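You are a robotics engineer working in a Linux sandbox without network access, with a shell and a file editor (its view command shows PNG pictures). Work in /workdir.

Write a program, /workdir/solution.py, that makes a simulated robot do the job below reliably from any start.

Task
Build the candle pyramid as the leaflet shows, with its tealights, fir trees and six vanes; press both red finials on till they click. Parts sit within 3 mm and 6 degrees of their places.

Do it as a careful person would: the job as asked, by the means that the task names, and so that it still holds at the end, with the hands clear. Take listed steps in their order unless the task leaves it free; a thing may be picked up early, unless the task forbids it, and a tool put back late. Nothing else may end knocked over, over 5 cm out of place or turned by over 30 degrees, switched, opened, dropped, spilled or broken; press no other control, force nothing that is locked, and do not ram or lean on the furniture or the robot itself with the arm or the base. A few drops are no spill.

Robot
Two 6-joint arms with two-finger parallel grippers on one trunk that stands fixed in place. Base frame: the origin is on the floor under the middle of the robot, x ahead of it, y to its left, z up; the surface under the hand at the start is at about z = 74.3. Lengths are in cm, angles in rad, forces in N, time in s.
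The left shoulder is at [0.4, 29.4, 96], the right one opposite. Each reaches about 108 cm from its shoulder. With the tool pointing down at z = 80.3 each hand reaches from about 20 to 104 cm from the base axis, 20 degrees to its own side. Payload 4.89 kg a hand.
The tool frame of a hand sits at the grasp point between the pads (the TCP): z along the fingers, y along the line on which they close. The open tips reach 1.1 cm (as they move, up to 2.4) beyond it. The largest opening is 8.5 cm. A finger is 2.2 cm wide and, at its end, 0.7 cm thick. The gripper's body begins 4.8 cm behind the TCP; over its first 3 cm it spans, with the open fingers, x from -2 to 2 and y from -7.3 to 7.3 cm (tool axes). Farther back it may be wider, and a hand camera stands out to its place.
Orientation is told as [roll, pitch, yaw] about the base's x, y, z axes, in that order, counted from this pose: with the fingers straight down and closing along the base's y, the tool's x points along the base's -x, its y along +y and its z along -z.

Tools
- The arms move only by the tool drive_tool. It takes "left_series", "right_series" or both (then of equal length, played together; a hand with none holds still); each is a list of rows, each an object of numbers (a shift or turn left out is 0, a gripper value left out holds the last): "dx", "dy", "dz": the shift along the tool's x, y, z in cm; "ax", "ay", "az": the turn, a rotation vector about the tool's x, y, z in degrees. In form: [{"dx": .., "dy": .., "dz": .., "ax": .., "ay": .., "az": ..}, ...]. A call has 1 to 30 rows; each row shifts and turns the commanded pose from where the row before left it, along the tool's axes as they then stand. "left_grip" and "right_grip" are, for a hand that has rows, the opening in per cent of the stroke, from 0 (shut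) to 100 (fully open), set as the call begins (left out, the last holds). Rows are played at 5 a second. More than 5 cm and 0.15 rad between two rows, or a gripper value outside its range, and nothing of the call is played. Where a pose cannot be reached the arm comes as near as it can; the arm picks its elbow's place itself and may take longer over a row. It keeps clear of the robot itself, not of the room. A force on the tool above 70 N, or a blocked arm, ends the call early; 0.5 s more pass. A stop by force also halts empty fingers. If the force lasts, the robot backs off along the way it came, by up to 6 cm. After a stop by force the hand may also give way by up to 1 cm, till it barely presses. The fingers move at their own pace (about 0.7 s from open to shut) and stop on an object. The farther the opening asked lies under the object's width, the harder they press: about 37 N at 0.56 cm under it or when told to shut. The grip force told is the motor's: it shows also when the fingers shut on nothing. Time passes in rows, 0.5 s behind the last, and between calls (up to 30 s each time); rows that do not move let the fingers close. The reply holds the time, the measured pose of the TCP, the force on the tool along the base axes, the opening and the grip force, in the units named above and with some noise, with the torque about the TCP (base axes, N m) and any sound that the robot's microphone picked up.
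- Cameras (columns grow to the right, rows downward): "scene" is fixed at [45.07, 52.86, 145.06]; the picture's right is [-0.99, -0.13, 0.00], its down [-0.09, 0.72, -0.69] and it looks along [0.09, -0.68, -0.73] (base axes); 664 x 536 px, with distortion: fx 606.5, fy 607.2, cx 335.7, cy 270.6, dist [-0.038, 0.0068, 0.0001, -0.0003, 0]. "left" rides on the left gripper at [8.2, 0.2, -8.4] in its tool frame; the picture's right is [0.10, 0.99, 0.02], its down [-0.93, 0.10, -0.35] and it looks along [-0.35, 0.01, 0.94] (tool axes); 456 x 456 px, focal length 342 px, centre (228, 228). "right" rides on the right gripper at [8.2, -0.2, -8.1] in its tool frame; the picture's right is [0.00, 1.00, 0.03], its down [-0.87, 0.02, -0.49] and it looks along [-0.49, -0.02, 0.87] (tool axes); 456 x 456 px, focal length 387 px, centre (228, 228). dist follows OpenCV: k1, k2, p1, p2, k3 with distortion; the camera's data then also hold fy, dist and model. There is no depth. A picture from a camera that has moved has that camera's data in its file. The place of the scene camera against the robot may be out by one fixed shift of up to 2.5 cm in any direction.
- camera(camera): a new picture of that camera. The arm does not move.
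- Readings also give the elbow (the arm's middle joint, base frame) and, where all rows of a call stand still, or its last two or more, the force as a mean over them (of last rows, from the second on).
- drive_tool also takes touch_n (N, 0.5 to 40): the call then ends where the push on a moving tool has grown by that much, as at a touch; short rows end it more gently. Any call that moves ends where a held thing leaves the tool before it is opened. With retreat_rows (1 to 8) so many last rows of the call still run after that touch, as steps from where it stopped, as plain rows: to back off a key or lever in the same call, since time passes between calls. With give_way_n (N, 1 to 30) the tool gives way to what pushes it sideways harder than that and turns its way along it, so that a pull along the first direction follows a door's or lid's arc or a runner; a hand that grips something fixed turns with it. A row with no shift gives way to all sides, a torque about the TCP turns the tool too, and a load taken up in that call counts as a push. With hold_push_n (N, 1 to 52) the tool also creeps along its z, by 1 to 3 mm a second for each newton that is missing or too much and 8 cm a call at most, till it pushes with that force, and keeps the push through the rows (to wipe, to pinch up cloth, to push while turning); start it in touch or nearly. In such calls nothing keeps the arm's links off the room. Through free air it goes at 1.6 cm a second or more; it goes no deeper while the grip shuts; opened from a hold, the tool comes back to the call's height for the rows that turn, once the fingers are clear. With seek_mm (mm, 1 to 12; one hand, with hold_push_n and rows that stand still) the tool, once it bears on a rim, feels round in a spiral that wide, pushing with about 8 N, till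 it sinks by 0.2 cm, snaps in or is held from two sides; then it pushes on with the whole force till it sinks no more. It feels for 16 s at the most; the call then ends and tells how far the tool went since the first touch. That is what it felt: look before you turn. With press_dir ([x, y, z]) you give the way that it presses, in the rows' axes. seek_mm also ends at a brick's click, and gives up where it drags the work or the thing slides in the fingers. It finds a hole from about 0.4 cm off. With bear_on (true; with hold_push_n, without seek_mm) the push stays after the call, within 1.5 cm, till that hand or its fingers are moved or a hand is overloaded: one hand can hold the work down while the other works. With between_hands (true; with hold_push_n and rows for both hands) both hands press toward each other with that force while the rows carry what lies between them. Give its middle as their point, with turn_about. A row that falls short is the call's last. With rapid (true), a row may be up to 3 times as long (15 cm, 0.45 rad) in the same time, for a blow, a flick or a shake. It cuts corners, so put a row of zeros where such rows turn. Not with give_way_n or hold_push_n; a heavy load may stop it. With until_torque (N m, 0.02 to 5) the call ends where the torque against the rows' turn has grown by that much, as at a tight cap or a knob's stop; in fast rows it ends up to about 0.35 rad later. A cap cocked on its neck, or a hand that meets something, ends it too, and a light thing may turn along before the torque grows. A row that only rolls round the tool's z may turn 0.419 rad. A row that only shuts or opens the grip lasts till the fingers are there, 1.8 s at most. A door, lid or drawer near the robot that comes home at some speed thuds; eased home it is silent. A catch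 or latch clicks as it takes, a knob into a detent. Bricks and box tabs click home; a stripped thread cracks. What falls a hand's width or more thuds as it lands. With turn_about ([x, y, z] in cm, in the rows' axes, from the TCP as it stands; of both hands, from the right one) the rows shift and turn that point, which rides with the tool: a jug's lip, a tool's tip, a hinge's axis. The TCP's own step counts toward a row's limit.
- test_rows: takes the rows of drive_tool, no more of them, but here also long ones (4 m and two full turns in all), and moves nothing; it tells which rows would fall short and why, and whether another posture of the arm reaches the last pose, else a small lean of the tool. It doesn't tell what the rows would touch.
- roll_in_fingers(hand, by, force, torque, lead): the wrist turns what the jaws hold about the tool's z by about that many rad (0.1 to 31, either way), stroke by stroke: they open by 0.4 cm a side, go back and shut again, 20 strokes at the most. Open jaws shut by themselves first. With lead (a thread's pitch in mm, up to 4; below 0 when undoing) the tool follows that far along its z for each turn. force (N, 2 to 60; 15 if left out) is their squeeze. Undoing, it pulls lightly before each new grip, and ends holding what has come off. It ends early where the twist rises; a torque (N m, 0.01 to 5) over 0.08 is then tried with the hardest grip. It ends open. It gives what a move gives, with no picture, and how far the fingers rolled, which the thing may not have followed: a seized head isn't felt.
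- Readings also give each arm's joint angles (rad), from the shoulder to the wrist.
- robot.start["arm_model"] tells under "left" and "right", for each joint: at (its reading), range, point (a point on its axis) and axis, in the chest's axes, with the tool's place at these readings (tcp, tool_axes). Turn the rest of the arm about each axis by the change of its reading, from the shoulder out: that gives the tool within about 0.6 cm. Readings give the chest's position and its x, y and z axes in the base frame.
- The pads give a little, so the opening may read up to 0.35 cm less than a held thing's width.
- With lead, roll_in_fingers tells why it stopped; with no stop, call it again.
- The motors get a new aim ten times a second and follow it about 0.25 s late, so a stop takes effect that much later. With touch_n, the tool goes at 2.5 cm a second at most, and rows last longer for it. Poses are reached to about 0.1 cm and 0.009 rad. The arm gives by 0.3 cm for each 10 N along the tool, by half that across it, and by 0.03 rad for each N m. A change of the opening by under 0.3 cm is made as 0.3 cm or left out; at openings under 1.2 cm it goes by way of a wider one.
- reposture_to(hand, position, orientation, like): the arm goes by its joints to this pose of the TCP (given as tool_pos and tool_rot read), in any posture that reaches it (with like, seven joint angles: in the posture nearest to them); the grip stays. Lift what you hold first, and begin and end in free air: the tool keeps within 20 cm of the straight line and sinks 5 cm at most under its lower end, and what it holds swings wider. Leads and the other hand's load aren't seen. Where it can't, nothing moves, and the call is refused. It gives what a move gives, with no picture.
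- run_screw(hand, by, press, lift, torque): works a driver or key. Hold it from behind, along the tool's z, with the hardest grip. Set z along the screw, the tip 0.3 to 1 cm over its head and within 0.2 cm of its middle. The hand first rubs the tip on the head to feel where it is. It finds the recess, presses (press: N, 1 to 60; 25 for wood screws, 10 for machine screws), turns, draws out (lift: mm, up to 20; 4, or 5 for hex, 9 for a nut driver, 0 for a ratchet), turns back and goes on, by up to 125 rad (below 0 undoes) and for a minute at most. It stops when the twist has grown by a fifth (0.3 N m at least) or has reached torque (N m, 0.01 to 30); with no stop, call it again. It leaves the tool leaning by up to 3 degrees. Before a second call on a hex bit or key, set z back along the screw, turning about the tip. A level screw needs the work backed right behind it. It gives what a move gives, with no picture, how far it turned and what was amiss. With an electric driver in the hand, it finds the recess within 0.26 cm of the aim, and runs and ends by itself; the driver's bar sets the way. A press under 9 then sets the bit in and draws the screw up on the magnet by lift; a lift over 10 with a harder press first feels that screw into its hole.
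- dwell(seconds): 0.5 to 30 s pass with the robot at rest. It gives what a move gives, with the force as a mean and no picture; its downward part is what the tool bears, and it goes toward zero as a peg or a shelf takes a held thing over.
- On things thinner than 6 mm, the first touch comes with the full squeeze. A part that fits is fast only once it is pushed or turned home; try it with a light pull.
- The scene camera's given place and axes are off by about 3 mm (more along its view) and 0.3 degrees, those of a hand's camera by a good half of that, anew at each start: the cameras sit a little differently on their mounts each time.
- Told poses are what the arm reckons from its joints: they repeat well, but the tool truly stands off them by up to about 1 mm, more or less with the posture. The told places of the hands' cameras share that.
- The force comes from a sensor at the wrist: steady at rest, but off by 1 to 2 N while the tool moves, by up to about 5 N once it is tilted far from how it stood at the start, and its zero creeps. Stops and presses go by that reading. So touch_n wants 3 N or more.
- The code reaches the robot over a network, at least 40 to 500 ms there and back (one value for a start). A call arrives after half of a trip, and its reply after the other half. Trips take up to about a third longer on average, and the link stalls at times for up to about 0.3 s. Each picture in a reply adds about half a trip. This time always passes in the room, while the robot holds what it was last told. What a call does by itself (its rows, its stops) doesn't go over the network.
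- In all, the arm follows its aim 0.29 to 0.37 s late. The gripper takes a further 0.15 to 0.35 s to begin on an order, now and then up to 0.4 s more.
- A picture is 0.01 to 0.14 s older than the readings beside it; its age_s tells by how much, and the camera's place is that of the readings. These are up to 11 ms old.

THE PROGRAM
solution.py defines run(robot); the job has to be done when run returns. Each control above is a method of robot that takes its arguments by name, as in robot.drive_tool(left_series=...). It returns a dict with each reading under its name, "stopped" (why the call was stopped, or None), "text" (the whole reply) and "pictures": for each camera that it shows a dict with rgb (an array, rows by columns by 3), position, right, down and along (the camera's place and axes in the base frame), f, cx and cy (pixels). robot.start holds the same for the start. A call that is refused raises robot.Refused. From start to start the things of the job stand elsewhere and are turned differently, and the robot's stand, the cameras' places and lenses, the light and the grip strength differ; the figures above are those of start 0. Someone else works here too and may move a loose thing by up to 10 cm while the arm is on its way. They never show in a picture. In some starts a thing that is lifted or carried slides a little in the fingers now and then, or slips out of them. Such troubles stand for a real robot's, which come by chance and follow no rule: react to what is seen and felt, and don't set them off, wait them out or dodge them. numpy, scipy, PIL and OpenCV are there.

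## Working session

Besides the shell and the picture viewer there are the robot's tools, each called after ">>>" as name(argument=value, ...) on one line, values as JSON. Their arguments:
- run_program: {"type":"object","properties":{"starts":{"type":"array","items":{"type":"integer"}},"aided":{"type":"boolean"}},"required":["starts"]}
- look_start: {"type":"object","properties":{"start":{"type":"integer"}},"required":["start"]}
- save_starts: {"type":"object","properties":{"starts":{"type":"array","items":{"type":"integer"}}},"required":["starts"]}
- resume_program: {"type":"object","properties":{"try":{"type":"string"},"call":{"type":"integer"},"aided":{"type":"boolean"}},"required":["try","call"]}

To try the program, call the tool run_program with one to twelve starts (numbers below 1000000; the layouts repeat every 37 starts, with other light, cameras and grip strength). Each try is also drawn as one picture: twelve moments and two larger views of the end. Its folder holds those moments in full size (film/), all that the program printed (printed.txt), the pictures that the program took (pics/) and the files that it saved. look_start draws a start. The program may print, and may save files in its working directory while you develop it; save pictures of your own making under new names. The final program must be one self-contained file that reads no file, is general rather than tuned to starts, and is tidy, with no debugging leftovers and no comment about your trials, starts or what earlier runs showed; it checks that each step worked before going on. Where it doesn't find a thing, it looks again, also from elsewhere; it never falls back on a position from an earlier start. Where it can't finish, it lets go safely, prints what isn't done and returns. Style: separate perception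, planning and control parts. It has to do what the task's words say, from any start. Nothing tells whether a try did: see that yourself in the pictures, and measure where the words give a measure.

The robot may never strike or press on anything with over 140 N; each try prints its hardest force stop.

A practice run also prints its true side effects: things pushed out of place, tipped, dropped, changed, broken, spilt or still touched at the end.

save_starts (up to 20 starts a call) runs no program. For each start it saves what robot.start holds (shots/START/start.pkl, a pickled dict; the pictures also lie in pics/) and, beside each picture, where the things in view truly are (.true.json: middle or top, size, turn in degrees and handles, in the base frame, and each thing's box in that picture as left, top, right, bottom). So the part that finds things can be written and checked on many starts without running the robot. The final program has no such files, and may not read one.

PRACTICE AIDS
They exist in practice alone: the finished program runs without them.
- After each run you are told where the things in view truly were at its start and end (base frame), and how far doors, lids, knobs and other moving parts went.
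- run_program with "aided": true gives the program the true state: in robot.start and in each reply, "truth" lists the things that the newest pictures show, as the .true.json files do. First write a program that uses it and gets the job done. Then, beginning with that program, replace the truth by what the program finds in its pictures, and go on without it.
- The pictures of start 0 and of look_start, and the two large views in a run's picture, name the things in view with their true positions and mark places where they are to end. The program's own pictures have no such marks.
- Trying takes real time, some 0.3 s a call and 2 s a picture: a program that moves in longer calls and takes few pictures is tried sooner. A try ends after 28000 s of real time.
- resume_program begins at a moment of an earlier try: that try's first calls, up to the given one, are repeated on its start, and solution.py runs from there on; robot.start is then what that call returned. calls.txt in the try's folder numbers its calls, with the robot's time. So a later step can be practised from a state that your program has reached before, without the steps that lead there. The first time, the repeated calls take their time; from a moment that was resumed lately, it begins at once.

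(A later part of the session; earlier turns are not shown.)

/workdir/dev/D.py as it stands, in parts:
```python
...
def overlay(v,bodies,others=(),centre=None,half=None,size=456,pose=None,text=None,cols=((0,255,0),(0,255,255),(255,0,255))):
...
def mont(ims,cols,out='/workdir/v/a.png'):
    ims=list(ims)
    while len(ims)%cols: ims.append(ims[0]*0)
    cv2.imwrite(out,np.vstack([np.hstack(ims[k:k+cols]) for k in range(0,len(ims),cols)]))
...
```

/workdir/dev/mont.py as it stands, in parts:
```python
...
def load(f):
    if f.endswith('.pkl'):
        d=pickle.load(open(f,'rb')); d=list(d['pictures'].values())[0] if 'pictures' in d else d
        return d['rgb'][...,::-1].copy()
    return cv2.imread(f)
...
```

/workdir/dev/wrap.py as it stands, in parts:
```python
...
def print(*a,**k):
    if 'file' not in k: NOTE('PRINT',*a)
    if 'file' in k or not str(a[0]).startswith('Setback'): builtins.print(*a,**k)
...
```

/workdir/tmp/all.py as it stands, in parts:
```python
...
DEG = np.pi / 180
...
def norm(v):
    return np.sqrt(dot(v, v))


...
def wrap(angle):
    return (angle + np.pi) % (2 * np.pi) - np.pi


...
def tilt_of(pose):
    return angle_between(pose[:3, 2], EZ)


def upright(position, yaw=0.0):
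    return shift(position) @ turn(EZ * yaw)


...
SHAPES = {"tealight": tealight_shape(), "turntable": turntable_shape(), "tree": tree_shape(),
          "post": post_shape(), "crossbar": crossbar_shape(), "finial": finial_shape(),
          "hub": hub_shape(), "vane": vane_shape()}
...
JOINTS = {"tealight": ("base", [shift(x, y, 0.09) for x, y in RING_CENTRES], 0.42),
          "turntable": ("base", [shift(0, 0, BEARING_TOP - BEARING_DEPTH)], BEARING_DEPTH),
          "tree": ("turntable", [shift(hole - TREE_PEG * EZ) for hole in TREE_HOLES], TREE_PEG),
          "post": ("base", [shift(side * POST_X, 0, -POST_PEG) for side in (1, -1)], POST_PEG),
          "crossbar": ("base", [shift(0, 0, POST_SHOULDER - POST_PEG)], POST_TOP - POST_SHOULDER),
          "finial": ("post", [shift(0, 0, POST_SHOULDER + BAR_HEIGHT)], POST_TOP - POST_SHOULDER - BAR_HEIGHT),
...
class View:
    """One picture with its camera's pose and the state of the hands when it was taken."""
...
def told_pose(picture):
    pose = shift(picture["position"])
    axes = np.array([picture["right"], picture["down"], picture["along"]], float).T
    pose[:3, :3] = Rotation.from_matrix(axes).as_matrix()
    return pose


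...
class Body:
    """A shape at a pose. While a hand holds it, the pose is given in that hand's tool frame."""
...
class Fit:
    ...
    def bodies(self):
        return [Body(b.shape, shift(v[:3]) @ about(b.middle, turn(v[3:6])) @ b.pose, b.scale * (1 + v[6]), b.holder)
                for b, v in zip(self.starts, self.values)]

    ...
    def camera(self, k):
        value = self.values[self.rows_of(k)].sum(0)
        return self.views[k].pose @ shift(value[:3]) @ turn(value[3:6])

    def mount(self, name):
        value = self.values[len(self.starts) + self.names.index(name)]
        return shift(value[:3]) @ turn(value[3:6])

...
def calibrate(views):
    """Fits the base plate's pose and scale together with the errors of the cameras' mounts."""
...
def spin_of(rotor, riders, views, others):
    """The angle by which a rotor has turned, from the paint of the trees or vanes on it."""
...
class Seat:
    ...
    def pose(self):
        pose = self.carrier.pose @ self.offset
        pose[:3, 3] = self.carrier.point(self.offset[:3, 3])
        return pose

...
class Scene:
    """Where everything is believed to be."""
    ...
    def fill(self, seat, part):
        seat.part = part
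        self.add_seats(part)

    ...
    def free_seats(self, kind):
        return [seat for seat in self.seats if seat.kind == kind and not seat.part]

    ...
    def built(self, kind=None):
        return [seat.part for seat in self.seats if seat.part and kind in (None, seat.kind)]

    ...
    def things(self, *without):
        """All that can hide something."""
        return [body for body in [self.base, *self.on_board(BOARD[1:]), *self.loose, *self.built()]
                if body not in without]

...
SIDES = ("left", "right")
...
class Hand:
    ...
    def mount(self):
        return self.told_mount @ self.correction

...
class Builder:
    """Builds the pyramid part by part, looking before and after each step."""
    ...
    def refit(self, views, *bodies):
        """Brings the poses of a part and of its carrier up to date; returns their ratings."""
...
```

View /workdir/v/a.png

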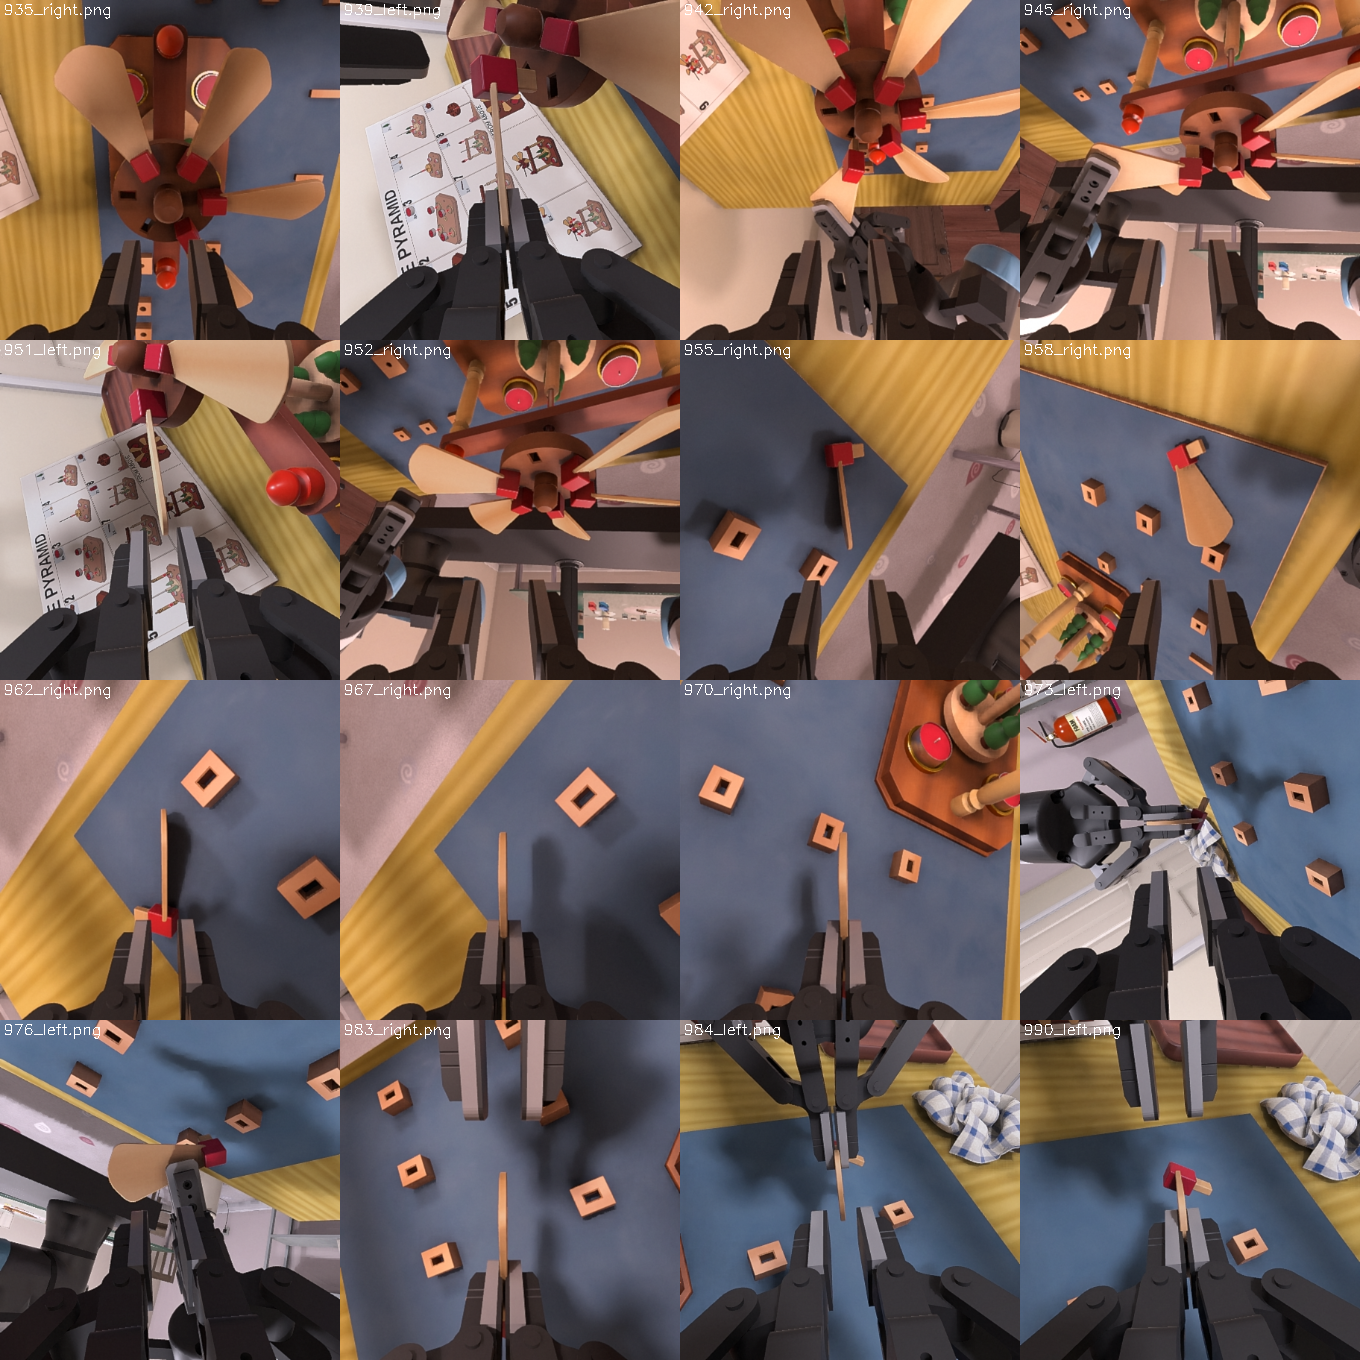

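```bash
cd /workdir && cp solution.py tmp/final_032.py && cat > solution.py <<'E'
def run(robot):
    s=robot.start
    print({k:v for k,v in s.items() if k not in('pictures','arm_model','text')})
    for c in ('right','scene','left'):
        r=robot.camera(camera=c)
        for t in r.get('truth',[]):
            if 'vane' in t['name'] or 'turntable' in t['name']: print(c,t)
E
```

```text
(no output)
```

>>> resume_program(try="032_start452", call=935, aided=true)

```text
start 452: the program ran to its end; ended at 1724 s after 3 calls; force stops 0; side effects: py vane1 is still touched; py hub is still touched; picture: runs/033_start452/film.png
truly, at the start (base frame, cm): red tealight middle [42.2, 9.8, 75.2], turned 92.0 degrees; red tealight middle [43.1, -0.1, 75.2], turned -145.0 degrees; red tealight middle [33.8, -4.0, 75.0], turned -165.0 degrees; red tealight middle [34.8, -10.3, 75.0], turned -154.0 degrees; turntable with spindle middle [57.8, 21.9, 84.7], turned -78.0 degrees; turned post middle [56.0, 30.5, 82.4], turned -78.0 degrees; turned post middle [56.0, 34.0, 82.3], turned -154.0 degrees; brown crossbar middle [39.5, -3.5, 75.8], turned 117.0 degrees; slotted vane hub middle [69.5, -23.3, 76.4], turned -151.0 degrees; wooden vane middle [44.0, -23.5, 76.1], turned -78.0 degrees; wooden vane middle [38.4, -32.3, 75.0], turned 77.0 degrees; wooden vane middle [51.4, -21.9, 76.1], turned -78.0 degrees; wooden vane middle [54.6, -35.3, 75.7], turned -29.0 degrees; wooden vane middle [58.8, -20.3, 76.1], turned -78.0 degrees; wooden vane middle [61.4, -32.2, 76.1], turned -78.0 degrees; red finial middle [30.5, 22.0, 75.3], turned -15.0 degrees
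truly, at the end (base frame, cm): red tealight middle [66.8, -3.6, 77.2], turned 79.0 degrees; red tealight middle [64.4, 8.2, 77.2], turned -171.0 degrees; red tealight middle [54.6, 6.2, 77.2], turned -135.0 degrees; red tealight middle [57.0, -5.7, 77.2], turned 146.0 degrees; turntable with spindle middle [60.8, 1.3, 85.6], turned -93.0 degrees; green fir tree middle [62.2, 3.6, 80.2], turned 164.0 degrees; green fir tree middle [58.0, 1.5, 80.3], turned 179.0 degrees; turned post middle [58.7, 10.9, 82.8], turned -109.0 degrees; turned post middle [62.6, -8.3, 82.8], turned 110.0 degrees; brown crossbar middle [60.8, 1.3, 89.0], turned 101.0 degrees; slotted vane hub middle [60.9, 1.4, 95.4], turned -50.0 degrees; wooden vane middle [63.1, 7.1, 95.2], turned 69.0 degrees; wooden vane middle [37.2, 33.6, 86.2], turned -39.0 degrees; wooden vane middle [64.8, -3.3, 95.2], turned -50.0 degrees; wooden vane middle [55.0, 0.4, 94.9], turned -170.0 degrees; wooden vane middle [58.8, -4.3, 95.0], turned -110.0 degrees
'name': 'wooden vane', 'centre': [64.8, -3.3, 95.2], 'size': [8.1, 3.7, 3.3], 'yaw': -50.0, 'tilt': 3, 'foot_top_z': [93.3, 97.0]}
right {'name': 'wooden vane', 'centre': [55.0, 0.4, 94.9], 'size': [8.1, 3.7, 3.3], 'yaw': -170.0, 'tilt': 4, 'foot_top_z': [93.0, 96.9]}
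right {'name': 'wooden vane', 'centre': [58.8, -4.3, 95.0], 'size': [8.1, 3.7, 3.3], 'yaw': -110.0, 'tilt': 4, 'foot_top_z': [93.1, 97.0]}
right {'name': 'wooden vane', 'centre': [57.1, 6.1, 95.0], 'size': [8.1, 3.7, 3.3], 'yaw': 129.0, 'tilt': 4, 'foot_top_z': [93.1, 97.0]}
scene {'name': 'turntable with spindle', 'centre': [60.8, 1.3, 85.6], 'size': [8.4, 8.3, 20.4], 'yaw': -93.0, 'tilt': 1, 'foot_top_z': [75.3, 95.9]}
scene {'name': 'slotted vane hub', 'centre': [60.9, 1.4, 95.4], 'size': [7.2, 7.2, 4.0], 'yaw': -50.0, 'tilt': 1, 'foot_top_z': [93.3, 97.6]}
scene {'name': 'wooden vane', 'centre': [63.1, 7.1, 95.2], 'size': [8.1, 3.7, 3.3], 'yaw': 69.0, 'tilt': 2, 'foot_top_z': [93.3, 97.0]}
scene {'name': 'wooden vane', 'centre': [37.2, 33.6, 86.2], 'size': [8.1, 3.7, 3.3], 'yaw': -40.0, 'tilt': 90, 'foot_top_z': [82.1, 90.3]}
scene {'name': 'wooden vane', 'centre': [64.8, -3.3, 95.2], 'size': [8.1, 3.7, 3.3], 'yaw': -50.0, 'tilt': 3, 'foot_top_z': [93.3, 97.0]}
scene {'name': 'wooden vane', 'centre': [55.0, 0.4, 94.9], 'size': [8.1, 3.7, 3.3], 'yaw': -170.0, 'tilt': 4, 'foot_top_z': [93.0, 96.9]}
scene {'name': 'wooden vane', 'centre': [58.8, -4.3, 95.0], 'size': [8.1, 3.7, 3.3], 'yaw': -110.0, 'tilt': 4, 'foot_top_z': [93.1, 97.0]}
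left {'name': 'turntable with spindle', 'centre': [60.8, 1.3, 85.6], 'size': [8.4, 8.3, 20.4], 'yaw': -93.0, 'tilt': 1, 'foot_top_z': [75.3, 95.9]}
left {'name': 'slotted vane hub', 'centre': [60.9, 1.4, 95.4], 'size': [7.2, 7.2, 4.0], 'yaw': -50.0, 'tilt': 1, 'foot_top_z': [93.3, 97.6]}
left {'name': 'wooden vane', 'centre': [63.1, 7.1, 95.2], 'size': [8.1, 3.7, 3.3], 'yaw': 69.0, 'tilt': 2, 'foot_top_z': [93.3, 97.0]}
left {'name': 'wooden vane', 'centre': [37.2, 33.6, 86.2], 'size': [8.1, 3.7, 3.3], 'yaw': -39.0, 'tilt': 90, 'foot_top_z': [82.1, 90.3]}
left {'name': 'wooden vane', 'centre': [64.8, -3.3, 95.2], 'size': [8.1, 3.7, 3.3], 'yaw': -50.0, 'tilt': 3, 'foot_top_z': [93.3, 97.0]}
left {'name': 'wooden vane', 'centre': [55.0, 0.4, 94.9], 'size': [8.1, 3.7, 3.3], 'yaw': -170.0, 'tilt': 4, 'foot_top_z': [93.0, 96.9]}
left {'name': 'wooden vane', 'centre': [58.8, -4.3, 95.0], 'size': [8.1, 3.7, 3.3], 'yaw': -110.0, 'tilt': 4, 'foot_top_z': [93.1, 97.0]}
```

```bash
cd /workdir && cp tmp/final_032.py solution.py; cd runs/033_start452; head -c 1300 printed.txt; ls pics; python - <<'E'
import cv2,glob,numpy as np,os
F=sorted(glob.glob('pics/*.png'))
r=cv2.imread([f for f in F if 'right' in f][-1]); s=cv2.imread([f for f in F if 'scene' in f][-1]); f=cv2.imread('film.png')[600:,72:568]
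cv2.imwrite('/workdir/v/a.png',np.hstack([cv2.resize(r,(536,536)),s,cv2.resize(f,(664,536))]))
E
```

```text
{'stopped': "stopped in row 3 (right hand): the force on the tool changed by as much as was asked; the commanded pose now lies on the row's line, as far along as the tool got", 'time_s': 1723.3, 'left_tool_pos': [36.91, 33.06, 90.44], 'left_tool_rot': [0.003, 0.002, 0.002], 'left_contact_force': [0.6, 0.0, 0.7], 'left_torque': [0.01, 0.06, 0.03], 'left_gripper_width': 0.27, 'left_grip_force': 90.4, 'left_joint angles': [-0.145, -0.319, 0.0, 2.477, 2.157, 1.574, -0.143], 'left_elbow': [-7.1, 39.39, 136.39], 'right_tool_pos': [58.27, 0.46, 99.11], 'right_tool_rot': [-0.045, -0.009, 1.845], 'right_contact_force': [-0.6, -1.0, 1.4], 'right_torque': [0.16, -0.06, 0.02], 'right_gripper_width': 2.27, 'right_grip_force': 0.4, 'right_joint angles': [0.482, 0.426, 0.0, 1.452, 1.923, 1.571, -1.361], 'right_elbow': [21.19, -33.17, 134.7], "right joints allow a turn about the tool's z of": [4.363, -1.571], 'chest position': [-0.01, -0.0, 96.0], 'chest axes': [[1.0, 0.0, 0.0], [0.0, 1.0, 0.0], [0.0, 0.0, 1.0]], 'stopped in row 3 (right hand)': "the force on the tool changed by as much as was asked; the commanded pose now lies on the row's line, as far along as the tool got", 'truth': [{'name': 'red tealight', 'centre': [66.8, -3.6, 77.2], 'size': [3.7, 3.7, 1.7], 'yaw': 79.0, 'tilt': 0, 'foot_1000_right.json
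1000_right.png
1001_scene.json
1001_scene.png
1002_left.json
1002_left.png
```

View /workdir/v/a.png

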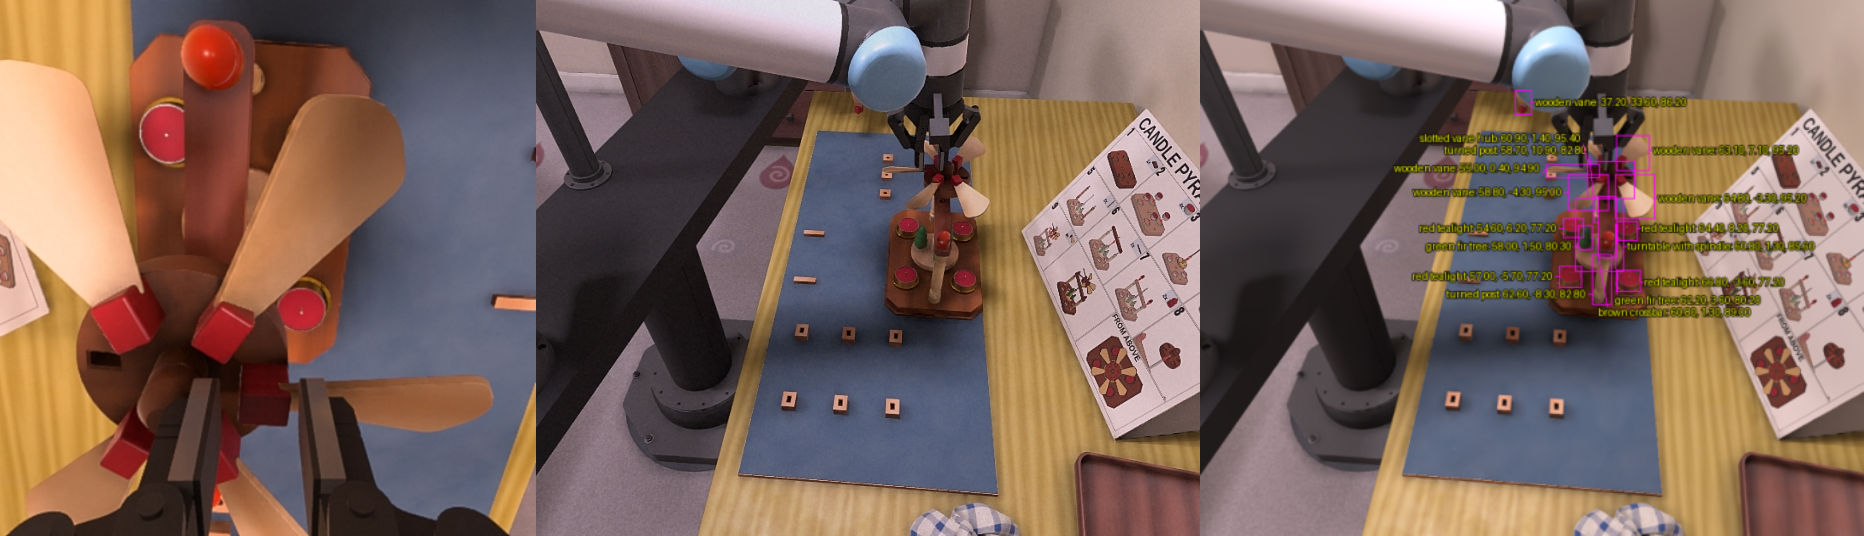

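```bash
cd /workdir && grep -n -A7 "^def inverse" src/10_geometry.py; cat src/42_track.py src/65_matings.py; sed -n 150,284p src/30_fit.py
```

```text
75:def inverse(pose):
76-    return np.linalg.inv(pose)
77-
78-
79-def blend(start, goal, share):
80-    rotation = turn(share * turn_vector(goal @ inverse(start)))
81-    return shift(share * (goal - start)[:3, 3]) @ about(start[:3, 3], rotation) @ start
82-


ARM_PLAY = spread(0.04, 0.05)


def close_play(body):
    """How far a known body may be out. A held one can slide and swivel between the pads."""
    if body.holder:
        return spread((0.3, 0.15, 0.3), (4, 7, 4))
    if body.kind == "base":
        return spread(0.15, (0.05, 0.05, 0.4))
    return spread(0.25, (2.5, 2.5, 8))


def slid(body):
    """A held part as it is believed to be, and as it may have slid or swivelled between the pads."""
    turns = DEG * np.array([13 * EY, 28 * EY] + [13 * EX, 13 * EZ] * (body.kind != "crossbar"))
    changes = [about(2 * EZ, turn(sign * vector)) for vector in turns for sign in (1, -1)]
    changes += [shift(length * axis) for axis in (EX, EZ) for length in (0.5, -0.5)]
    return variants(body) + [body.at(change @ body.pose) for change in changes]


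def spin_of(rotor, riders, views, others):
    """The angle by which a rotor has turned, from the paint of the trees or vanes on it."""
    angles = np.arange(-180, 180, 2) * DEG
    poses = np.array([rotor.pose @ turn(EZ * angle) for angle in angles])
    score = -0.05 * abs(angles)
    for view in views:
        free = 1 - covered(view, [each for each in others if each.kind in ("tealight", "finial") or each.holder])
        for rider in riders:
            paint = GREEN if rider.kind == "tree" else RED
            marks = rider.point(rider.shape.skin[rider.shape.skin[:, 6] == paint, :3][::3])
            pixels = view.project(carried(poses, local(rotor.pose, marks)))
            score += (view.shows(pixels) * sample(np.float32(free * (view.paint(paint) - 0.3)), pixels)).mean(1)
    return angles[score.argmax()]


def fit_together(bodies, views, others, bare=()):
    """Fits bodies that are known within a few millimetres; gives each with its rating.

    The bare ones are rotors that carry nothing and may have turned by any angle.
    """
    def fitted(guesses):
        return Fit([(guess, close_play(guess)) for guess in guesses], views, others, jitter=ARM_PLAY)

    def beside(body, group):
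        return others + [each for each in group if each is not body]

    rough = fitted(bodies).run((6, 4), (3, 2, 1.5)).bodies
    fit = fitted([spun_onto_holes(guess, views, beside(guess, rough)) if body in bare else guess
                  for body, guess in zip(bodies, rough)]).run((2.5, 2, 1.5), (1.2, 1, 1))
    found = fit.bodies
    return [(body, fit.support(i) * paint_share(body, views, beside(body, found))[0]) for i, body in enumerate(found)]


def is_gone(body, view, others):
    """Whether a view clearly shows that the body is not where it was."""
    share, visible = paint_share(body, [view], others)
    if visible < 0.3:
        return False
    support = Fit([(body, spread(0.1, 1))], [view], others).run((3, 2, 1.5, 1.2)).support()
    NOTE("there", body.kind, visible, share, support)
    return share * support < 0.1


@dataclass
class Mating:
    """A point of the held part (nose) that has to pass a point of the target (mouth) by a depth."""
    seat: Seat
    target: Body
    nose: np.ndarray
    mouth: np.ndarray
    depth: float
    standoff: float = 1.2
    slant: float = 0.0

    @property
    def axis(self):
        return self.seat.pose[:3, 2]

    def points(self, hand):
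        return np.array([apply(hand.pose, hand.load.point(self.nose)), self.target.point(self.mouth)])

    def height(self, hand):
        nose, mouth = self.points(hand)
        return dot(nose - mouth, self.axis)

    def tool(self, hand, height, scene):
        """The tool pose that has the part in line with its seat and the nose so far above the mouth."""
        part, seat_pose = hand.load, self.seat.pose
        if part.kind == "crossbar":
            first, second = (post.point(0, 0, POST_TOP) for post in scene.built("post"))
            seat_pose = frame(seat_pose[:3, 3], cross(self.axis, first - second), self.axis)
        goal = part.at(aligned(part.kind, hand.pose @ part.pose, seat_pose) @ turn(EY * self.slant))
        offset = self.target.point(self.mouth) + height * self.axis - goal.point(self.nose)
        return shift(offset) @ goal.pose @ inverse(part.pose)


def plan_matings(hand, seat, scene):
    """The steps that seat the held part. The crossbar, held aslant, meets one peg after another."""
    nose = EZ * hand.load.shape.bounds[0][2]
    mouth = apply(seat.offset, nose + JOINTS[seat.kind][2] * EZ)
    if seat.kind != "crossbar":
        return [Mating(seat, seat.carrier, nose, mouth, seat.depth)]
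    low, high = sorted(scene.built("post"), key=lambda post: -local(hand.pose @ hand.load.pose, post.middle)[0])
    return [Mating(seat, scene.built("turntable")[0], nose, SPINDLE_TOP * EZ, 2.0),
            Mating(seat, low, POST_X * EX, POST_TOP * EZ, 0.45, 1.0, 3.5 * DEG),
            Mating(seat, high, -POST_X * EX, POST_TOP * EZ, 0.6, 0.5, 3.5 * DEG)]


def plan_seat(hand, scene, shunned):
    """The best placing for the part as it is held, or None."""
    placing = best_placing(hand, hand.load.kind, inverse(hand.load.pose), hand.opening, scene, shunned)
    return placing if np.isfinite(placing.cost) else None


def resting_turns(part):
    """Turns of the tool in which its part would stay put on a flat ground, each with a cost."""
    turns = np.array([tool_pose(np.zeros(3), (0, pitch, 0)) for pitch in np.arange(-60, 61) * DEG])
    if part.kind == "vane":
        return [(turns[20:-20][np.ptp(carried(turns[20:-20], part.corners)[..., 2], axis=1).argmin()], 0)]
    tilts = angle_between((turns @ part.pose)[:, :3, 2], EZ)
    rests = [0, 93 * DEG] if part.kind in ("tree", "post", "finial") else [0]
    return [(turns[abs(tilts - rest).argmin()], 30 * abs(tilts - rest).min() + 3 * rest) for rest in rests]


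def plan_set_down(hand, hands, scene):
    """A tool pose that lays the held part on a free spot of the board, where it is easy to take up again."""
    part, base = hand.load, scene.base
    spots = base.point(lattice(range(-34, 35, 2), range(-19, 8, 2), [MAT_Z]))
    room = clearances(scene.things(), spots + 0.5 * EZ, 0.0, part.shape.radius + 3)
    spots = spots[np.argsort(0.02 * norm(spots - hand.pose[:3, 3]) - room)[:12]]
    tools, costs, fingers = [], [], hand_spheres(round(hand.opening, 1))
    for (level, cost), yaw in itertools.product(resting_turns(part), range(0, 360, 30)):
        tool = turn(EZ * yaw * DEG) @ level
        bottom = apply(tool, part.corners)[:, 2].min()
        fall = max(bottom + 0.1 - (apply(tool, fingers[:, :3])[:, 2] - fingers[:, 3]).min(), 0)
        tools += [shift(spot - [*apply(tool, part.middle)[:2], bottom - fall]) @ tool for spot in spots]
        costs += [cost + 10 * fall] * len(spots)
    tools = np.array(tools)
    costs += working_costs(hand, tools, hand.opening, 0.9, 3, scene)
    surface = carried(tools, part.point(part.shape.skin[::9, :3]))
    costs += 10 * (1 - clearances(scene.things(), surface, 0.0, 1.0).min(1))
    if not np.isfinite(costs.min()):
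        raise Setback(f"no place to set the {part.kind} down")
    tools = tools[np.argsort(costs)][:(costs < costs.min() + 3).sum()]
    if part.kind == "vane" or not scene.free_seats(part.kind):
        return tools[0]
    outcomes = [Body(part.shape, tool @ part.pose, part.scale) for tool in tools[::len(tools) // 16 + 1]]
    return plan_pickup(outcomes, part.kind, hands, scene).part.pose @ inverse(part.pose)
        pose = body.parent(view) @ body.pose
        self.outline = outline
        self.points = apply(pose, body.scale * outline.points)
        self.pixels = view.project(self.points, camera)
        steps, outward = (v @ pose[:3, :3].T for v in (outline.steps, outline.outward))
        run = 10 * (view.project(self.points + 0.1 * steps, camera) - self.pixels)
        tangent = unit(run)
        normal = tangent[:, ::-1] * [1, -1]
        away = view.project(self.points + 0.05 * outward, camera) - self.pixels
        self.normal = normal * np.where(dot(normal, away) < 0, -1, 1)[:, None]
        self.share = np.minimum(norm(run) / 4, 1)
        seen = local(camera, self.points)
        slant = -dot(self.normal, seen[:, :2] / seen[:, 2:])
        self.gradient = np.c_[self.normal, slant] @ camera[:3, :3].T * view.focal[0] / seen[:, 2:]
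        self.offset, self.strength = self.search(view, tangent, reach)

    def search(self, view, tangent, reach):
        step = 0.5 if reach < 3 else 1.0
        offsets = np.arange(-np.ceil(2 * reach) - 2, np.ceil(2 * reach) + 2.1, step)
        line = self.pixels[:, None] + offsets[:, None] * self.normal[:, None]
        profile = sum(sample(view.channels, line + k * tangent[:, None]) for k in (-1.3, 0, 1.3)) / 3
        strength = norm(profile[:, 2:] - profile[:, :-2]) / (2 * step)
        strength /= 0.03 * (profile[..., 0].mean(1, keepdims=True) + 50)
        before, peak, after = strength[:, :-2], strength[:, 1:-1], strength[:, 2:]
        merit = np.where((peak >= before) & (peak > after), peak ** 2 / (peak ** 2 + peak + 1), 0)
        merit *= self.paint_factor(view, line[:, 2:-2])
        rows = np.arange(len(line))
        best = (merit * np.exp(-0.5 * (offsets[2:-2] / reach) ** 2)).argmax(1)
        a, b, c = before[rows, best], peak[rows, best], after[rows, best]
        fraction = np.clip(0.5 * (a - c) / np.minimum(a - 2 * b + c, -1e-6), -0.5, 0.5)
        return offsets[2:-2][best] + step * fraction, merit[rows, best]

    def paint_factor(self, view, line):
        """Favours edges that have the body's paint on their inner side only."""
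        factor = np.ones(line.shape[:2])
        for paint in TINTS:
            rows = (self.outline.paint == paint) & (self.outline.rank > 0)
            if rows.any():
                inner, outer = (sample(view.paint(paint), line[rows] + k * self.normal[rows, None]) for k in (-2, 2))
                factor[rows] = (0.3 + 0.7 * np.sqrt(inner)) * (1 - 0.3 * outer * (self.outline.rank[rows, None] - 1))
        return factor

    def weights(self, reach):
        return self.share * self.strength / (1 + (self.offset / (0.6 * reach)) ** 2)

    def jacobian(self, pivot, axes):
        """How the samples move across their edges with a shift and a turn about the pivot."""
        return np.c_[self.gradient @ axes, cross(self.points - pivot, self.gradient) @ axes]



def spread(shifts, degrees, scale=1e-6):
    """How far a pose is likely to be out: along three axes, about them, and in scale."""
    return np.r_[np.broadcast_to(shifts, 3), np.broadcast_to(degrees, 3) * DEG, scale]


FIXED = spread(1e-4, 1e-3)


class Fit:
    """Moves bodies, and the cameras within their play, until outlines and picture edges agree.

    unknown pairs each body with its spread. A camera's play has a part that all of its views
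    share (mounts) and a part of each view's own (jitter). With ground (the base plate), the
    first body is kept from sinking into what it lies on.
    """

    def __init__(self, unknown, views, others=(), mounts=None, jitter=FIXED, ground=None):
        self.starts, self.views, self.others = [body for body, _ in unknown], views, list(others)
        self.names, self.ground = sorted({view.camera for view in views}), ground
        self.spreads = np.array([s for _, s in unknown] + [(mounts or {}).get(n, FIXED) for n in self.names]
                                + [jitter] * len(views))
        self.values = np.zeros_like(self.spreads)
        self.seen, self.matched = np.zeros((2, len(unknown), len(views)))

    @property
    def bodies(self):
        return [Body(b.shape, shift(v[:3]) @ about(b.middle, turn(v[3:6])) @ b.pose, b.scale * (1 + v[6]), b.holder)
                for b, v in zip(self.starts, self.values)]

    def rows_of(self, k):
        return [len(self.starts) + self.names.index(self.views[k].camera), len(self.starts) + len(self.names) + k]

    def camera(self, k):
        value = self.values[self.rows_of(k)].sum(0)
        return self.views[k].pose @ shift(value[:3]) @ turn(value[3:6])

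    def mount(self, name):
        value = self.values[len(self.starts) + self.names.index(name)]
        return shift(value[:3]) @ turn(value[3:6])

    def outlines(self):
        bodies = self.bodies
        pairs = itertools.product(enumerate(bodies), enumerate(self.views))
        seen = {(i, k): visible_outline(body, view, self.others + bodies) for (i, body), (k, view) in pairs}
        return {key: outline for key, outline in seen.items() if len(outline.points) > 3}

    def run(self, *stages):
        """Each stage lists the reaches, in pixels, of steps that share one set of outlines."""
        for reaches in stages:
            outlines = self.outlines()
            for reach in reaches:
                self.step(outlines, reach)
        return self

    def step(self, outlines, reach):
        information = np.diag(self.spreads.ravel() ** -2)
        pull = -information @ self.values.ravel()
        bodies = self.bodies
        self.seen, self.matched = np.zeros((2, len(bodies), len(self.views)))
        for (i, k), outline in outlines.items():
            body, view, camera = bodies[i], self.views[k], self.camera(k)
            match, parent = EdgeMatch(body, outline, view, camera, reach), body.parent(view)
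            growth = dot(match.points - apply(parent, body.pose[:3, 3]), match.gradient)
            sway = np.c_[-match.jacobian(camera[:3, 3], camera[:3, :3]), 0 * growth]
            jacobian = np.c_[match.jacobian(apply(parent, body.middle), parent[:3, :3]), growth, sway, sway]
            columns = (7 * np.array([i, *self.rows_of(k)])[:, None] + np.arange(7)).ravel()
            weights = match.weights(reach) * np.where((reach > 2.6) & (outline.rank < 2), 0.2, 1)
            weighted = jacobian.T * weights / (0.25 + 0.25 * reach) ** 2
            information[np.ix_(columns, columns)] += weighted @ jacobian
            pull[columns] += weighted @ match.offset
            self.seen[i, k], self.matched[i, k] = match.share.sum(), weights.sum()
        if self.ground:
            points = bodies[0].point(bodies[0].shape.edges[:, :3])
            depth = -self.ground.headroom(points)
            points, depth = points[depth > 0.03], depth[depth > 0.03] - 0.03
            jacobian = np.c_[0 * points + EZ, cross(points - bodies[0].middle, EZ)]
            weighted = jacobian.T / (0.02 * reach) ** 2 / (len(depth) + 3)
            information[:6, :6] += weighted @ jacobian
            pull[:6] += weighted @ depth
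        self.values += np.linalg.solve(information, pull).reshape(-1, 7)

    def support(self, i=0):
        """The share of a body's visible outline that lies on picture edges."""
        return self.matched[i].sum() / (self.seen[i].sum() + 3)
```

```bash
cd /workdir && cat > solution.py <<'E'
def run(robot):
    s=robot.start
    print({k:v for k,v in s.items() if k.startswith('right_') or k=='stopped'})
    robot.camera(camera='right')
E
```

```text
(no output)
```

>>> resume_program(try="032_start452", call=991)

```text
start 452: the program ran to its end; ended at 1795 s after 1 calls; force stops 0; side effects: py hub is still touched; py vane1 is still touched; picture: runs/034_start452/film.png
truly, at the start (base frame, cm): red tealight middle [42.2, 9.8, 75.2], turned 92.0 degrees; red tealight middle [43.1, -0.1, 75.2], turned -145.0 degrees; red tealight middle [33.8, -4.0, 75.0], turned -165.0 degrees; red tealight middle [34.8, -10.3, 75.0], turned -154.0 degrees; turntable with spindle middle [57.8, 21.9, 84.7], turned -78.0 degrees; turned post middle [56.0, 30.5, 82.4], turned -78.0 degrees; turned post middle [56.0, 34.0, 82.3], turned -154.0 degrees; brown crossbar middle [39.5, -3.5, 75.8], turned 117.0 degrees; slotted vane hub middle [69.5, -23.3, 76.4], turned -151.0 degrees; wooden vane middle [44.0, -23.5, 76.1], turned -78.0 degrees; wooden vane middle [38.4, -32.3, 75.0], turned 77.0 degrees; wooden vane middle [51.4, -21.9, 76.1], turned -78.0 degrees; wooden vane middle [54.6, -35.3, 75.7], turned -29.0 degrees; wooden vane middle [58.8, -20.3, 76.1], turned -78.0 degrees; wooden vane middle [61.4, -32.2, 76.1], turned -78.0 degrees; red finial middle [30.5, 22.0, 75.3], turned -15.0 degrees
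truly, at the end (base frame, cm): red tealight middle [66.8, -3.6, 77.2], turned 79.0 degrees; red tealight middle [64.4, 8.2, 77.2], turned -171.0 degrees; red tealight middle [54.6, 6.2, 77.2], turned -135.0 degrees; red tealight middle [57.1, -5.7, 77.2], turned 146.0 degrees; turntable with spindle middle [60.8, 1.3, 85.6], turned -93.0 degrees; green fir tree middle [62.2, 3.6, 80.2], turned 164.0 degrees; green fir tree middle [58.0, 1.5, 80.3], turned 179.0 degrees; turned post middle [58.7, 10.9, 82.8], turned -109.0 degrees; turned post middle [62.6, -8.3, 82.8], turned 110.0 degrees; brown crossbar middle [60.8, 1.3, 89.0], turned 102.0 degrees; slotted vane hub middle [60.9, 1.4, 95.4], turned -51.0 degrees; wooden vane middle [63.0, 7.1, 95.2], turned 69.0 degrees; wooden vane middle [37.2, 33.6, 86.2], turned -40.0 degrees; wooden vane middle [64.7, -3.3, 95.2], turned -51.0 degrees; wooden vane middle [55.0, 0.4, 94.9], turned -171.0 degrees; wooden vane middle [58.8, -4.2, 95.0], turned -111.0 degrees
{'stopped': "stopped in row 3 (right hand): the force on the tool changed by as much as was asked; the commanded pose now lies on the row's line, as far along as the tool got", 'right_tool_pos': [58.27, 0.41, 99.1], 'right_tool_rot': [-0.047, 0.0, 1.845], 'right_contact_force': [-0.8, -1.4, 0.8], 'right_torque': [0.2, -0.08, 0.02], 'right_gripper_width': 2.27, 'right_grip_force': 0.1, 'right_joint angles': [0.485, 0.426, 0.0, 1.452, 1.925, 1.58, -1.36], 'right_elbow': [21.19, -33.17, 134.7]}
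```

```bash
cd /workdir && cp tmp/final_032.py solution.py && md5sum solution.py && cat src/35_calibrate.py && sed -n 1,118p src/30_fit.py && cat runs/032_start452/pics/952_right.json && ls runs/032_start452/pics | sort -n | grep png | head -20 | tr '\n' ' '; grep -n -A42 "^class Hand" src/*.py | cut -d- -f3-
```

```text
b23ffef02872c30e4bfbf6d813a852e8  solution.py


def rough_base(views, heights=(76.6,)):
    """The pose of the base plate within about a centimetre: a brown octagon on the blue board."""
    best, offsets = (-np.inf,), np.stack(np.mgrid[-32:33, -32:33], -1) * 0.5
    for height in heights:
        grid = np.stack(np.meshgrid(np.arange(20, 115, 0.5), np.arange(-60, 60, 0.5), height, indexing="ij"), -1)
        total, count = 0, 0
        for view in views:
            red, blue = np.moveaxis(view.rgb[..., ::2].astype(np.float32) + 30, -1, 0)
            pixels = view.project(grid[:, :, 0])
            count = count + view.shows(pixels)
            total = total + view.shows(pixels) * sample(np.tanh(6 * np.log(red / blue)), pixels)
        warmth = (total / (count + 0.2)).astype(np.float32)
        for yaw in np.arange(-130, -49, 2) * DEG:
            x, y = abs(offsets @ heading(yaw)[:2]), offsets @ heading(yaw + np.pi / 2)[:2]
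            inside = (x < 11.8) & (abs(y) < 7.9) & (x + abs(y) < 17.8)
            around = (x < 14.5) & (y < 8.5) & (y > -11) & ~inside
            match = cv2.filter2D(warmth, -1, (inside / inside.sum() - around / around.sum()).astype(np.float32))
            if match.max() > best[0]:
                best = match.max(), grid.reshape(-1, 3)[match.argmax()], yaw
    return upright(*best[1:])


def palettes(views, base):
    """For each camera, the chroma of the board and of the table."""
    run = np.linspace(-1, 1, 60)[:, None] * EX
    patches = (np.vstack([34 * run + [0, y, MAT_Z] for y in (7, -10, -15)]), 28 * run + [0, 14, TABLE_Z])

    def median(camera, patch):
        seen = [(view, view.project(apply(base, patch))) for view in views if view.camera == camera]
        return np.median(np.vstack([sample(view.chroma, pixels[view.shows(pixels)]) for view, pixels in seen]), 0)

    return {camera: [median(camera, patch) for patch in patches] for camera in {view.camera for view in views}}


def calibrate(views):
    """Fits the base plate's pose and scale together with the errors of the cameras' mounts."""
    mounts = {side: spread(0.2, 0.25) for side in SIDES}
    rough = rough_base(views, np.arange(73.5, 79, 1.0))
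    palette = palettes(views, rough)
    for view in views:
        view.palette = palette[view.camera]
    fits = [Fit([(Body(BASE, shift(0, 0, lift) @ rough, scale), spread(1.5, (0.05, 0.05, 4), 0.05))],
                views, (), mounts, spread(0.03, 0.04)).run((7, 5, 4), (3, 2, 1.5))
            for lift, scale in ((0, 0.97), (0, 1.03), (0.8, 1.0))]
    return max(fits, key=Fit.support).run((1.5, 1, 1), (0.8, 0.8))

# ============================================================================ perception

# Where the paints lie in (log red/green, log blue/green), counted from the board's blue.
# Each entry is an ellipse: centre, radii, weight. Glare turns red into a pale pink.
TINTS = {WOOD: [((0.3, -0.53), (0.25, 0.33), 1), ((0.35, -0.8), (0.25, 0.35), 1)],
         BROWN: [((0.6, -0.45), (0.28, 0.42), 1)],
         RED: [((1.5, -0.25), (0.75, 0.9), 1), ((0.7, -0.15), (0.36, 0.22), 0.5)],
         GREEN: [((-0.4, -0.55), (0.42, 0.45), 1)],
         FELT: [((0, 0), (0.11, 0.11), 1)]}


class View:
    """One picture with its camera's pose and the state of the hands when it was taken."""

    def __init__(self, picture, pose, camera, tools=None, fingers=()):
        self.rgb, self.pose, self.camera = picture["rgb"], pose, camera
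        self.focal = np.array([picture["f"], picture.get("fy", picture["f"])], float)
        self.centre = np.array([picture["cx"], picture["cy"]], float) - 0.5
        self.distortion = np.array(picture.get("dist", np.zeros(5)), float)
        self.tools, self.fingers, self.palette, self.paints = tools, fingers, None, {}
        self.size = np.array(self.rgb.shape[1::-1])

    @property
    def eye(self):
        return self.pose[:3, 3]

    def project(self, points, pose=None):
        p = local(self.pose if pose is None else pose, points)
        flat = p[..., :2] / np.maximum(p[..., 2:], 0.5)
        if self.distortion[0]:
            r2 = np.minimum(dot(flat, flat), 1.5)[..., None]
            flat = flat * (1 + r2 * (self.distortion[0] + r2 * self.distortion[1]))
        return np.where(p[..., 2:] > 0.5, flat * self.focal + self.centre, -1e3)

    def shows(self, pixels, border=2):
        return ((pixels > border) & (pixels < self.size - 1 - border)).all(-1)

    @cached_property
    def channels(self):
        """Brightness and two colour differences, lightly smoothed."""
        mix = np.array([[0.33, 0.33, 0.33], [1.0, -1.0, 0.0], [0.45, 0.45, -0.9]], np.float32)
        return cv2.GaussianBlur(cv2.transform(self.rgb.astype(np.float32), mix), (0, 0), 0.6)

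    @cached_property
    def chroma(self):
        logs = np.log(cv2.GaussianBlur(self.rgb.astype(np.float32), (0, 0), 0.6) + 12)
        return logs[..., ::2] - logs[..., 1:2]

    def paint(self, paint):
        """For each pixel, from 0 to 1, how well it matches a paint."""
        if paint not in self.paints:
            felt, table = self.palette
            tint = self.chroma - felt
            match = 0
            for centre, radii, height in {**TINTS, TABLE: [(table - felt, (0.11, 0.14), 1)]}[paint]:
                away = (tint - np.float32(centre)) / np.float32(radii)
                match = np.maximum(match, height / (1 + dot(away, away) ** 3))
            self.paints[paint] = match
        return self.paints[paint]


def told_pose(picture):
    pose = shift(picture["position"])
    axes = np.array([picture["right"], picture["down"], picture["along"]], float).T
    pose[:3, :3] = Rotation.from_matrix(axes).as_matrix()
    return pose


def sample(image, pixels):
    flat = np.asarray(pixels, np.float32).reshape(-1, 2)
    padded = np.zeros((len(flat) // 256 + 1, 256, 2), np.float32)
    padded.reshape(-1, 2)[:len(flat)] = flat
    values = cv2.remap(image, padded, None, cv2.INTER_LINEAR, borderMode=cv2.BORDER_REPLICATE)
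    return values.reshape(-1, *image.shape[2:])[:len(flat)].reshape(pixels.shape[:-1] + image.shape[2:])


@dataclass(eq=False)
class Body:
    """A shape at a pose. While a hand holds it, the pose is given in that hand's tool frame."""
    shape: Shape
    pose: np.ndarray
    scale: float = 1.0
    holder: str = None

    @property
    def kind(self):
        return KINDS.get(self.shape, "base")

    def parent(self, view):
        return view.tools[self.holder] if self.holder else np.eye(4)

    def point(self, *xyz):
        return apply(self.pose, self.scale * np.array(xyz if len(xyz) == 3 else xyz[0], float))

    @property
    def middle(self):
        return self.point(self.shape.middle)

    @property
    def corners(self):
        return self.point(np.vstack(self.shape.hulls))

    def at(self, pose):
        return Body(self.shape, pose, self.scale, self.holder)

    def near_line(self, body, view):
        """Whether it may stand between the eye and some of the other body."""
        here, there = (apply(each.parent(view), each.middle) - view.eye for each in (self, body))
        return norm(cross(unit(there), here)) < self.shape.radius + body.shape.radius + 1

    def screens(self, points, eye, grow, parent=np.eye(4)):
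        """Which of the points the body, grown by so much, hides from the eye."""
        points, eye = (local(parent @ self.pose, each) / self.scale for each in (points, eye))
        near = norm(cross(unit(points - eye), self.shape.middle - eye)) < self.shape.radius + grow
        if near.any():
            near[near] = self.shape.blocks(points[near], eye, grow)
        return near
{"position": [75.55, -1.61, 106.92], "right": [-0.208, -0.9711, -0.1173], "down": [-0.4841, -0.002, 0.875], "along": [-0.8499, 0.2388, -0.4697], "f": 359.6, "cx": 228.0, "cy": 228.0, "age_s": 0.049}000_left.png 000_right.png 000_scene.png 008_left.png 012_left.png 015_left.png 019_left.png 022_left.png 026_left.png 030_left.png 036_right.png 040_right.png 043_right.png 047_right.png 050_right.png 054_right.png 057_right.png 064_left.png 068_left.png 072_left.png src/55_routes.py:2:class Hand:
    """What is known of one arm: its readings, its camera's mount and the part that it holds."""

    def __init__(self, side, start):
        self.side, self.kinematics, self.load = side, Kinematics(side, start), None
        self.read(start)
        self.told_mount = inverse(self.pose) @ told_pose(start["pictures"][side])
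        self.aim, self.correction, self.trail = self.pose, np.eye(4), []
        self.rest, other = self.kinematics.rest, Kinematics(SIDES[side == "left"], start)
        self.neighbour = other.spheres(other.rest, 8.5)

    def read(self, reply):
        self.pose = tool_pose(reply[f"{self.side}_tool_pos"], reply[f"{self.side}_tool_rot"])
        self.opening = float(np.clip(reply[f"{self.side}_gripper_width"], 0, 8.5))
        self.force = np.array(reply[f"{self.side}_contact_force"], float)
        self.squeeze = reply[f"{self.side}_grip_force"]

    @property
    def mount(self):
        return self.told_mount @ self.correction

    @property
    def grips(self):
        return self.squeeze > 0.7 and self.opening > 0.13

    def unload(self):
        """Gives up the held part, at its pose in the room."""
        part, self.load = self.load, None
        return Body(part.shape, self.pose @ part.pose, part.scale)

    def fingers(self):
        return Body(finger_shape(round(self.opening, 1)), self.pose)

    def spheres(self, poses=None, opening=None):
        """Spheres that fill the arm and what it holds."""
        poses = np.reshape(self.pose if poses is None else poses, (-1, 4, 4))
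        centres, radii = self.kinematics.spheres(poses, self.opening if opening is None else opening)
        if self.load is None:
            return centres, radii
        skin = self.load.shape.skin[:, :3]
        points = self.load.point(skin[::len(skin) // 70 + 1])
        return np.hstack([centres, carried(poses, points)]), np.r_[radii, np.zeros(len(points))]
```

```bash
cd /workdir/dev && cat >> D.py <<'E'
class Replay:
    """views of a run of the final build, from its pictures alone"""
    def __init__(self,folder):
        self.dir=glob.glob(f'/workdir/runs/{folder}')[0]+'/pics/'
        self.names=sorted((os.path.basename(f)[:-4] for f in glob.glob(self.dir+'*.png')),key=lambda n:int(n.split('_')[0]))
        V=[View(p,told_pose(p),n.split('_')[1]) for n in self.names[3:17] for p in [self.pic(n)]]
        fit=calibrate(V); self.base=fit.bodies[0]; self.corr={s:fit.mount(s) for s in SIDES}; self.pal={v.camera:v.palette for v in V}
    def pic(self,n):
        p=json.load(open(self.dir+n+'.json')); p['rgb']=cv2.imread(self.dir+n+'.png')[...,::-1].copy(); return p
    def view(self,n):
        if isinstance(n,int): n=next(x for x in self.names if int(x.split('_')[0])==n)
        p=self.pic(n); s=n.split('_')[1]; v=View(p,told_pose(p)@self.corr[s],s); v.palette=self.pal[s]; return v
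E
cat > t.py <<'E'
from D import *
R=Replay('032_start452'); b=R.base; print(b.pose[:3,3],b.scale)
def make():
    sc=Scene(b)
    for kind in JOINTS:
        for seat in sc.free_seats(kind):
            if kind=='vane' and abs(wrap(np.arctan2(*(seat.pose[:2,3]-b.pose[:2,3])[::-1])-9*DEG))<.3: continue
            p=seat.pose
            if kind=='hub': p=upright(p[:3,3],-51*DEG)
            if kind=='turntable': p=upright(p[:3,3],-93*DEG)
            sc.fill(seat,Body(SHAPES[kind],p,b.scale))
    return sc
class Rg: hands=[]
B=Builder.__new__(Builder); B.rig=Rg(); sc=B.rig.scene=make()
print([v.middle for v in sc.built('vane')])
hub=sc.built('hub')[0]; part=min(sc.built('vane'),key=lambda v:norm(v.middle-[62.7,7,95.2]))
V=[R.view(951),R.view(952)]; T=[overlay(v,[hub]+sc.built('vane')) for v in V]
print(spin_of(hub,sc.built('vane'),V,sc.things())/DEG, B.refit(V,part,hub),hub.middle,tilt_of(hub.pose)/DEG,part.middle)
T+=[overlay(v,[hub]+sc.built('vane')) for v in V]; mont(T,4)
E
OMP_NUM_THREADS=1 python t.py
```

```text
[58.334  0.581 76.271] 1.009835835785853
[array([62.086, -4.048, 95.099]), array([60.471,  6.145, 95.099]), array([54.586,  5.213, 95.099]), array([52.451, -0.35 , 95.099]), array([56.201, -4.981, 95.099])]
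2.0 [np.float64(0.5813735327548203), np.float64(0.5638485552912108)] [58.38   0.532 95.3  ] 2.5119827928881198 [60.32   6.305 95.087]
```

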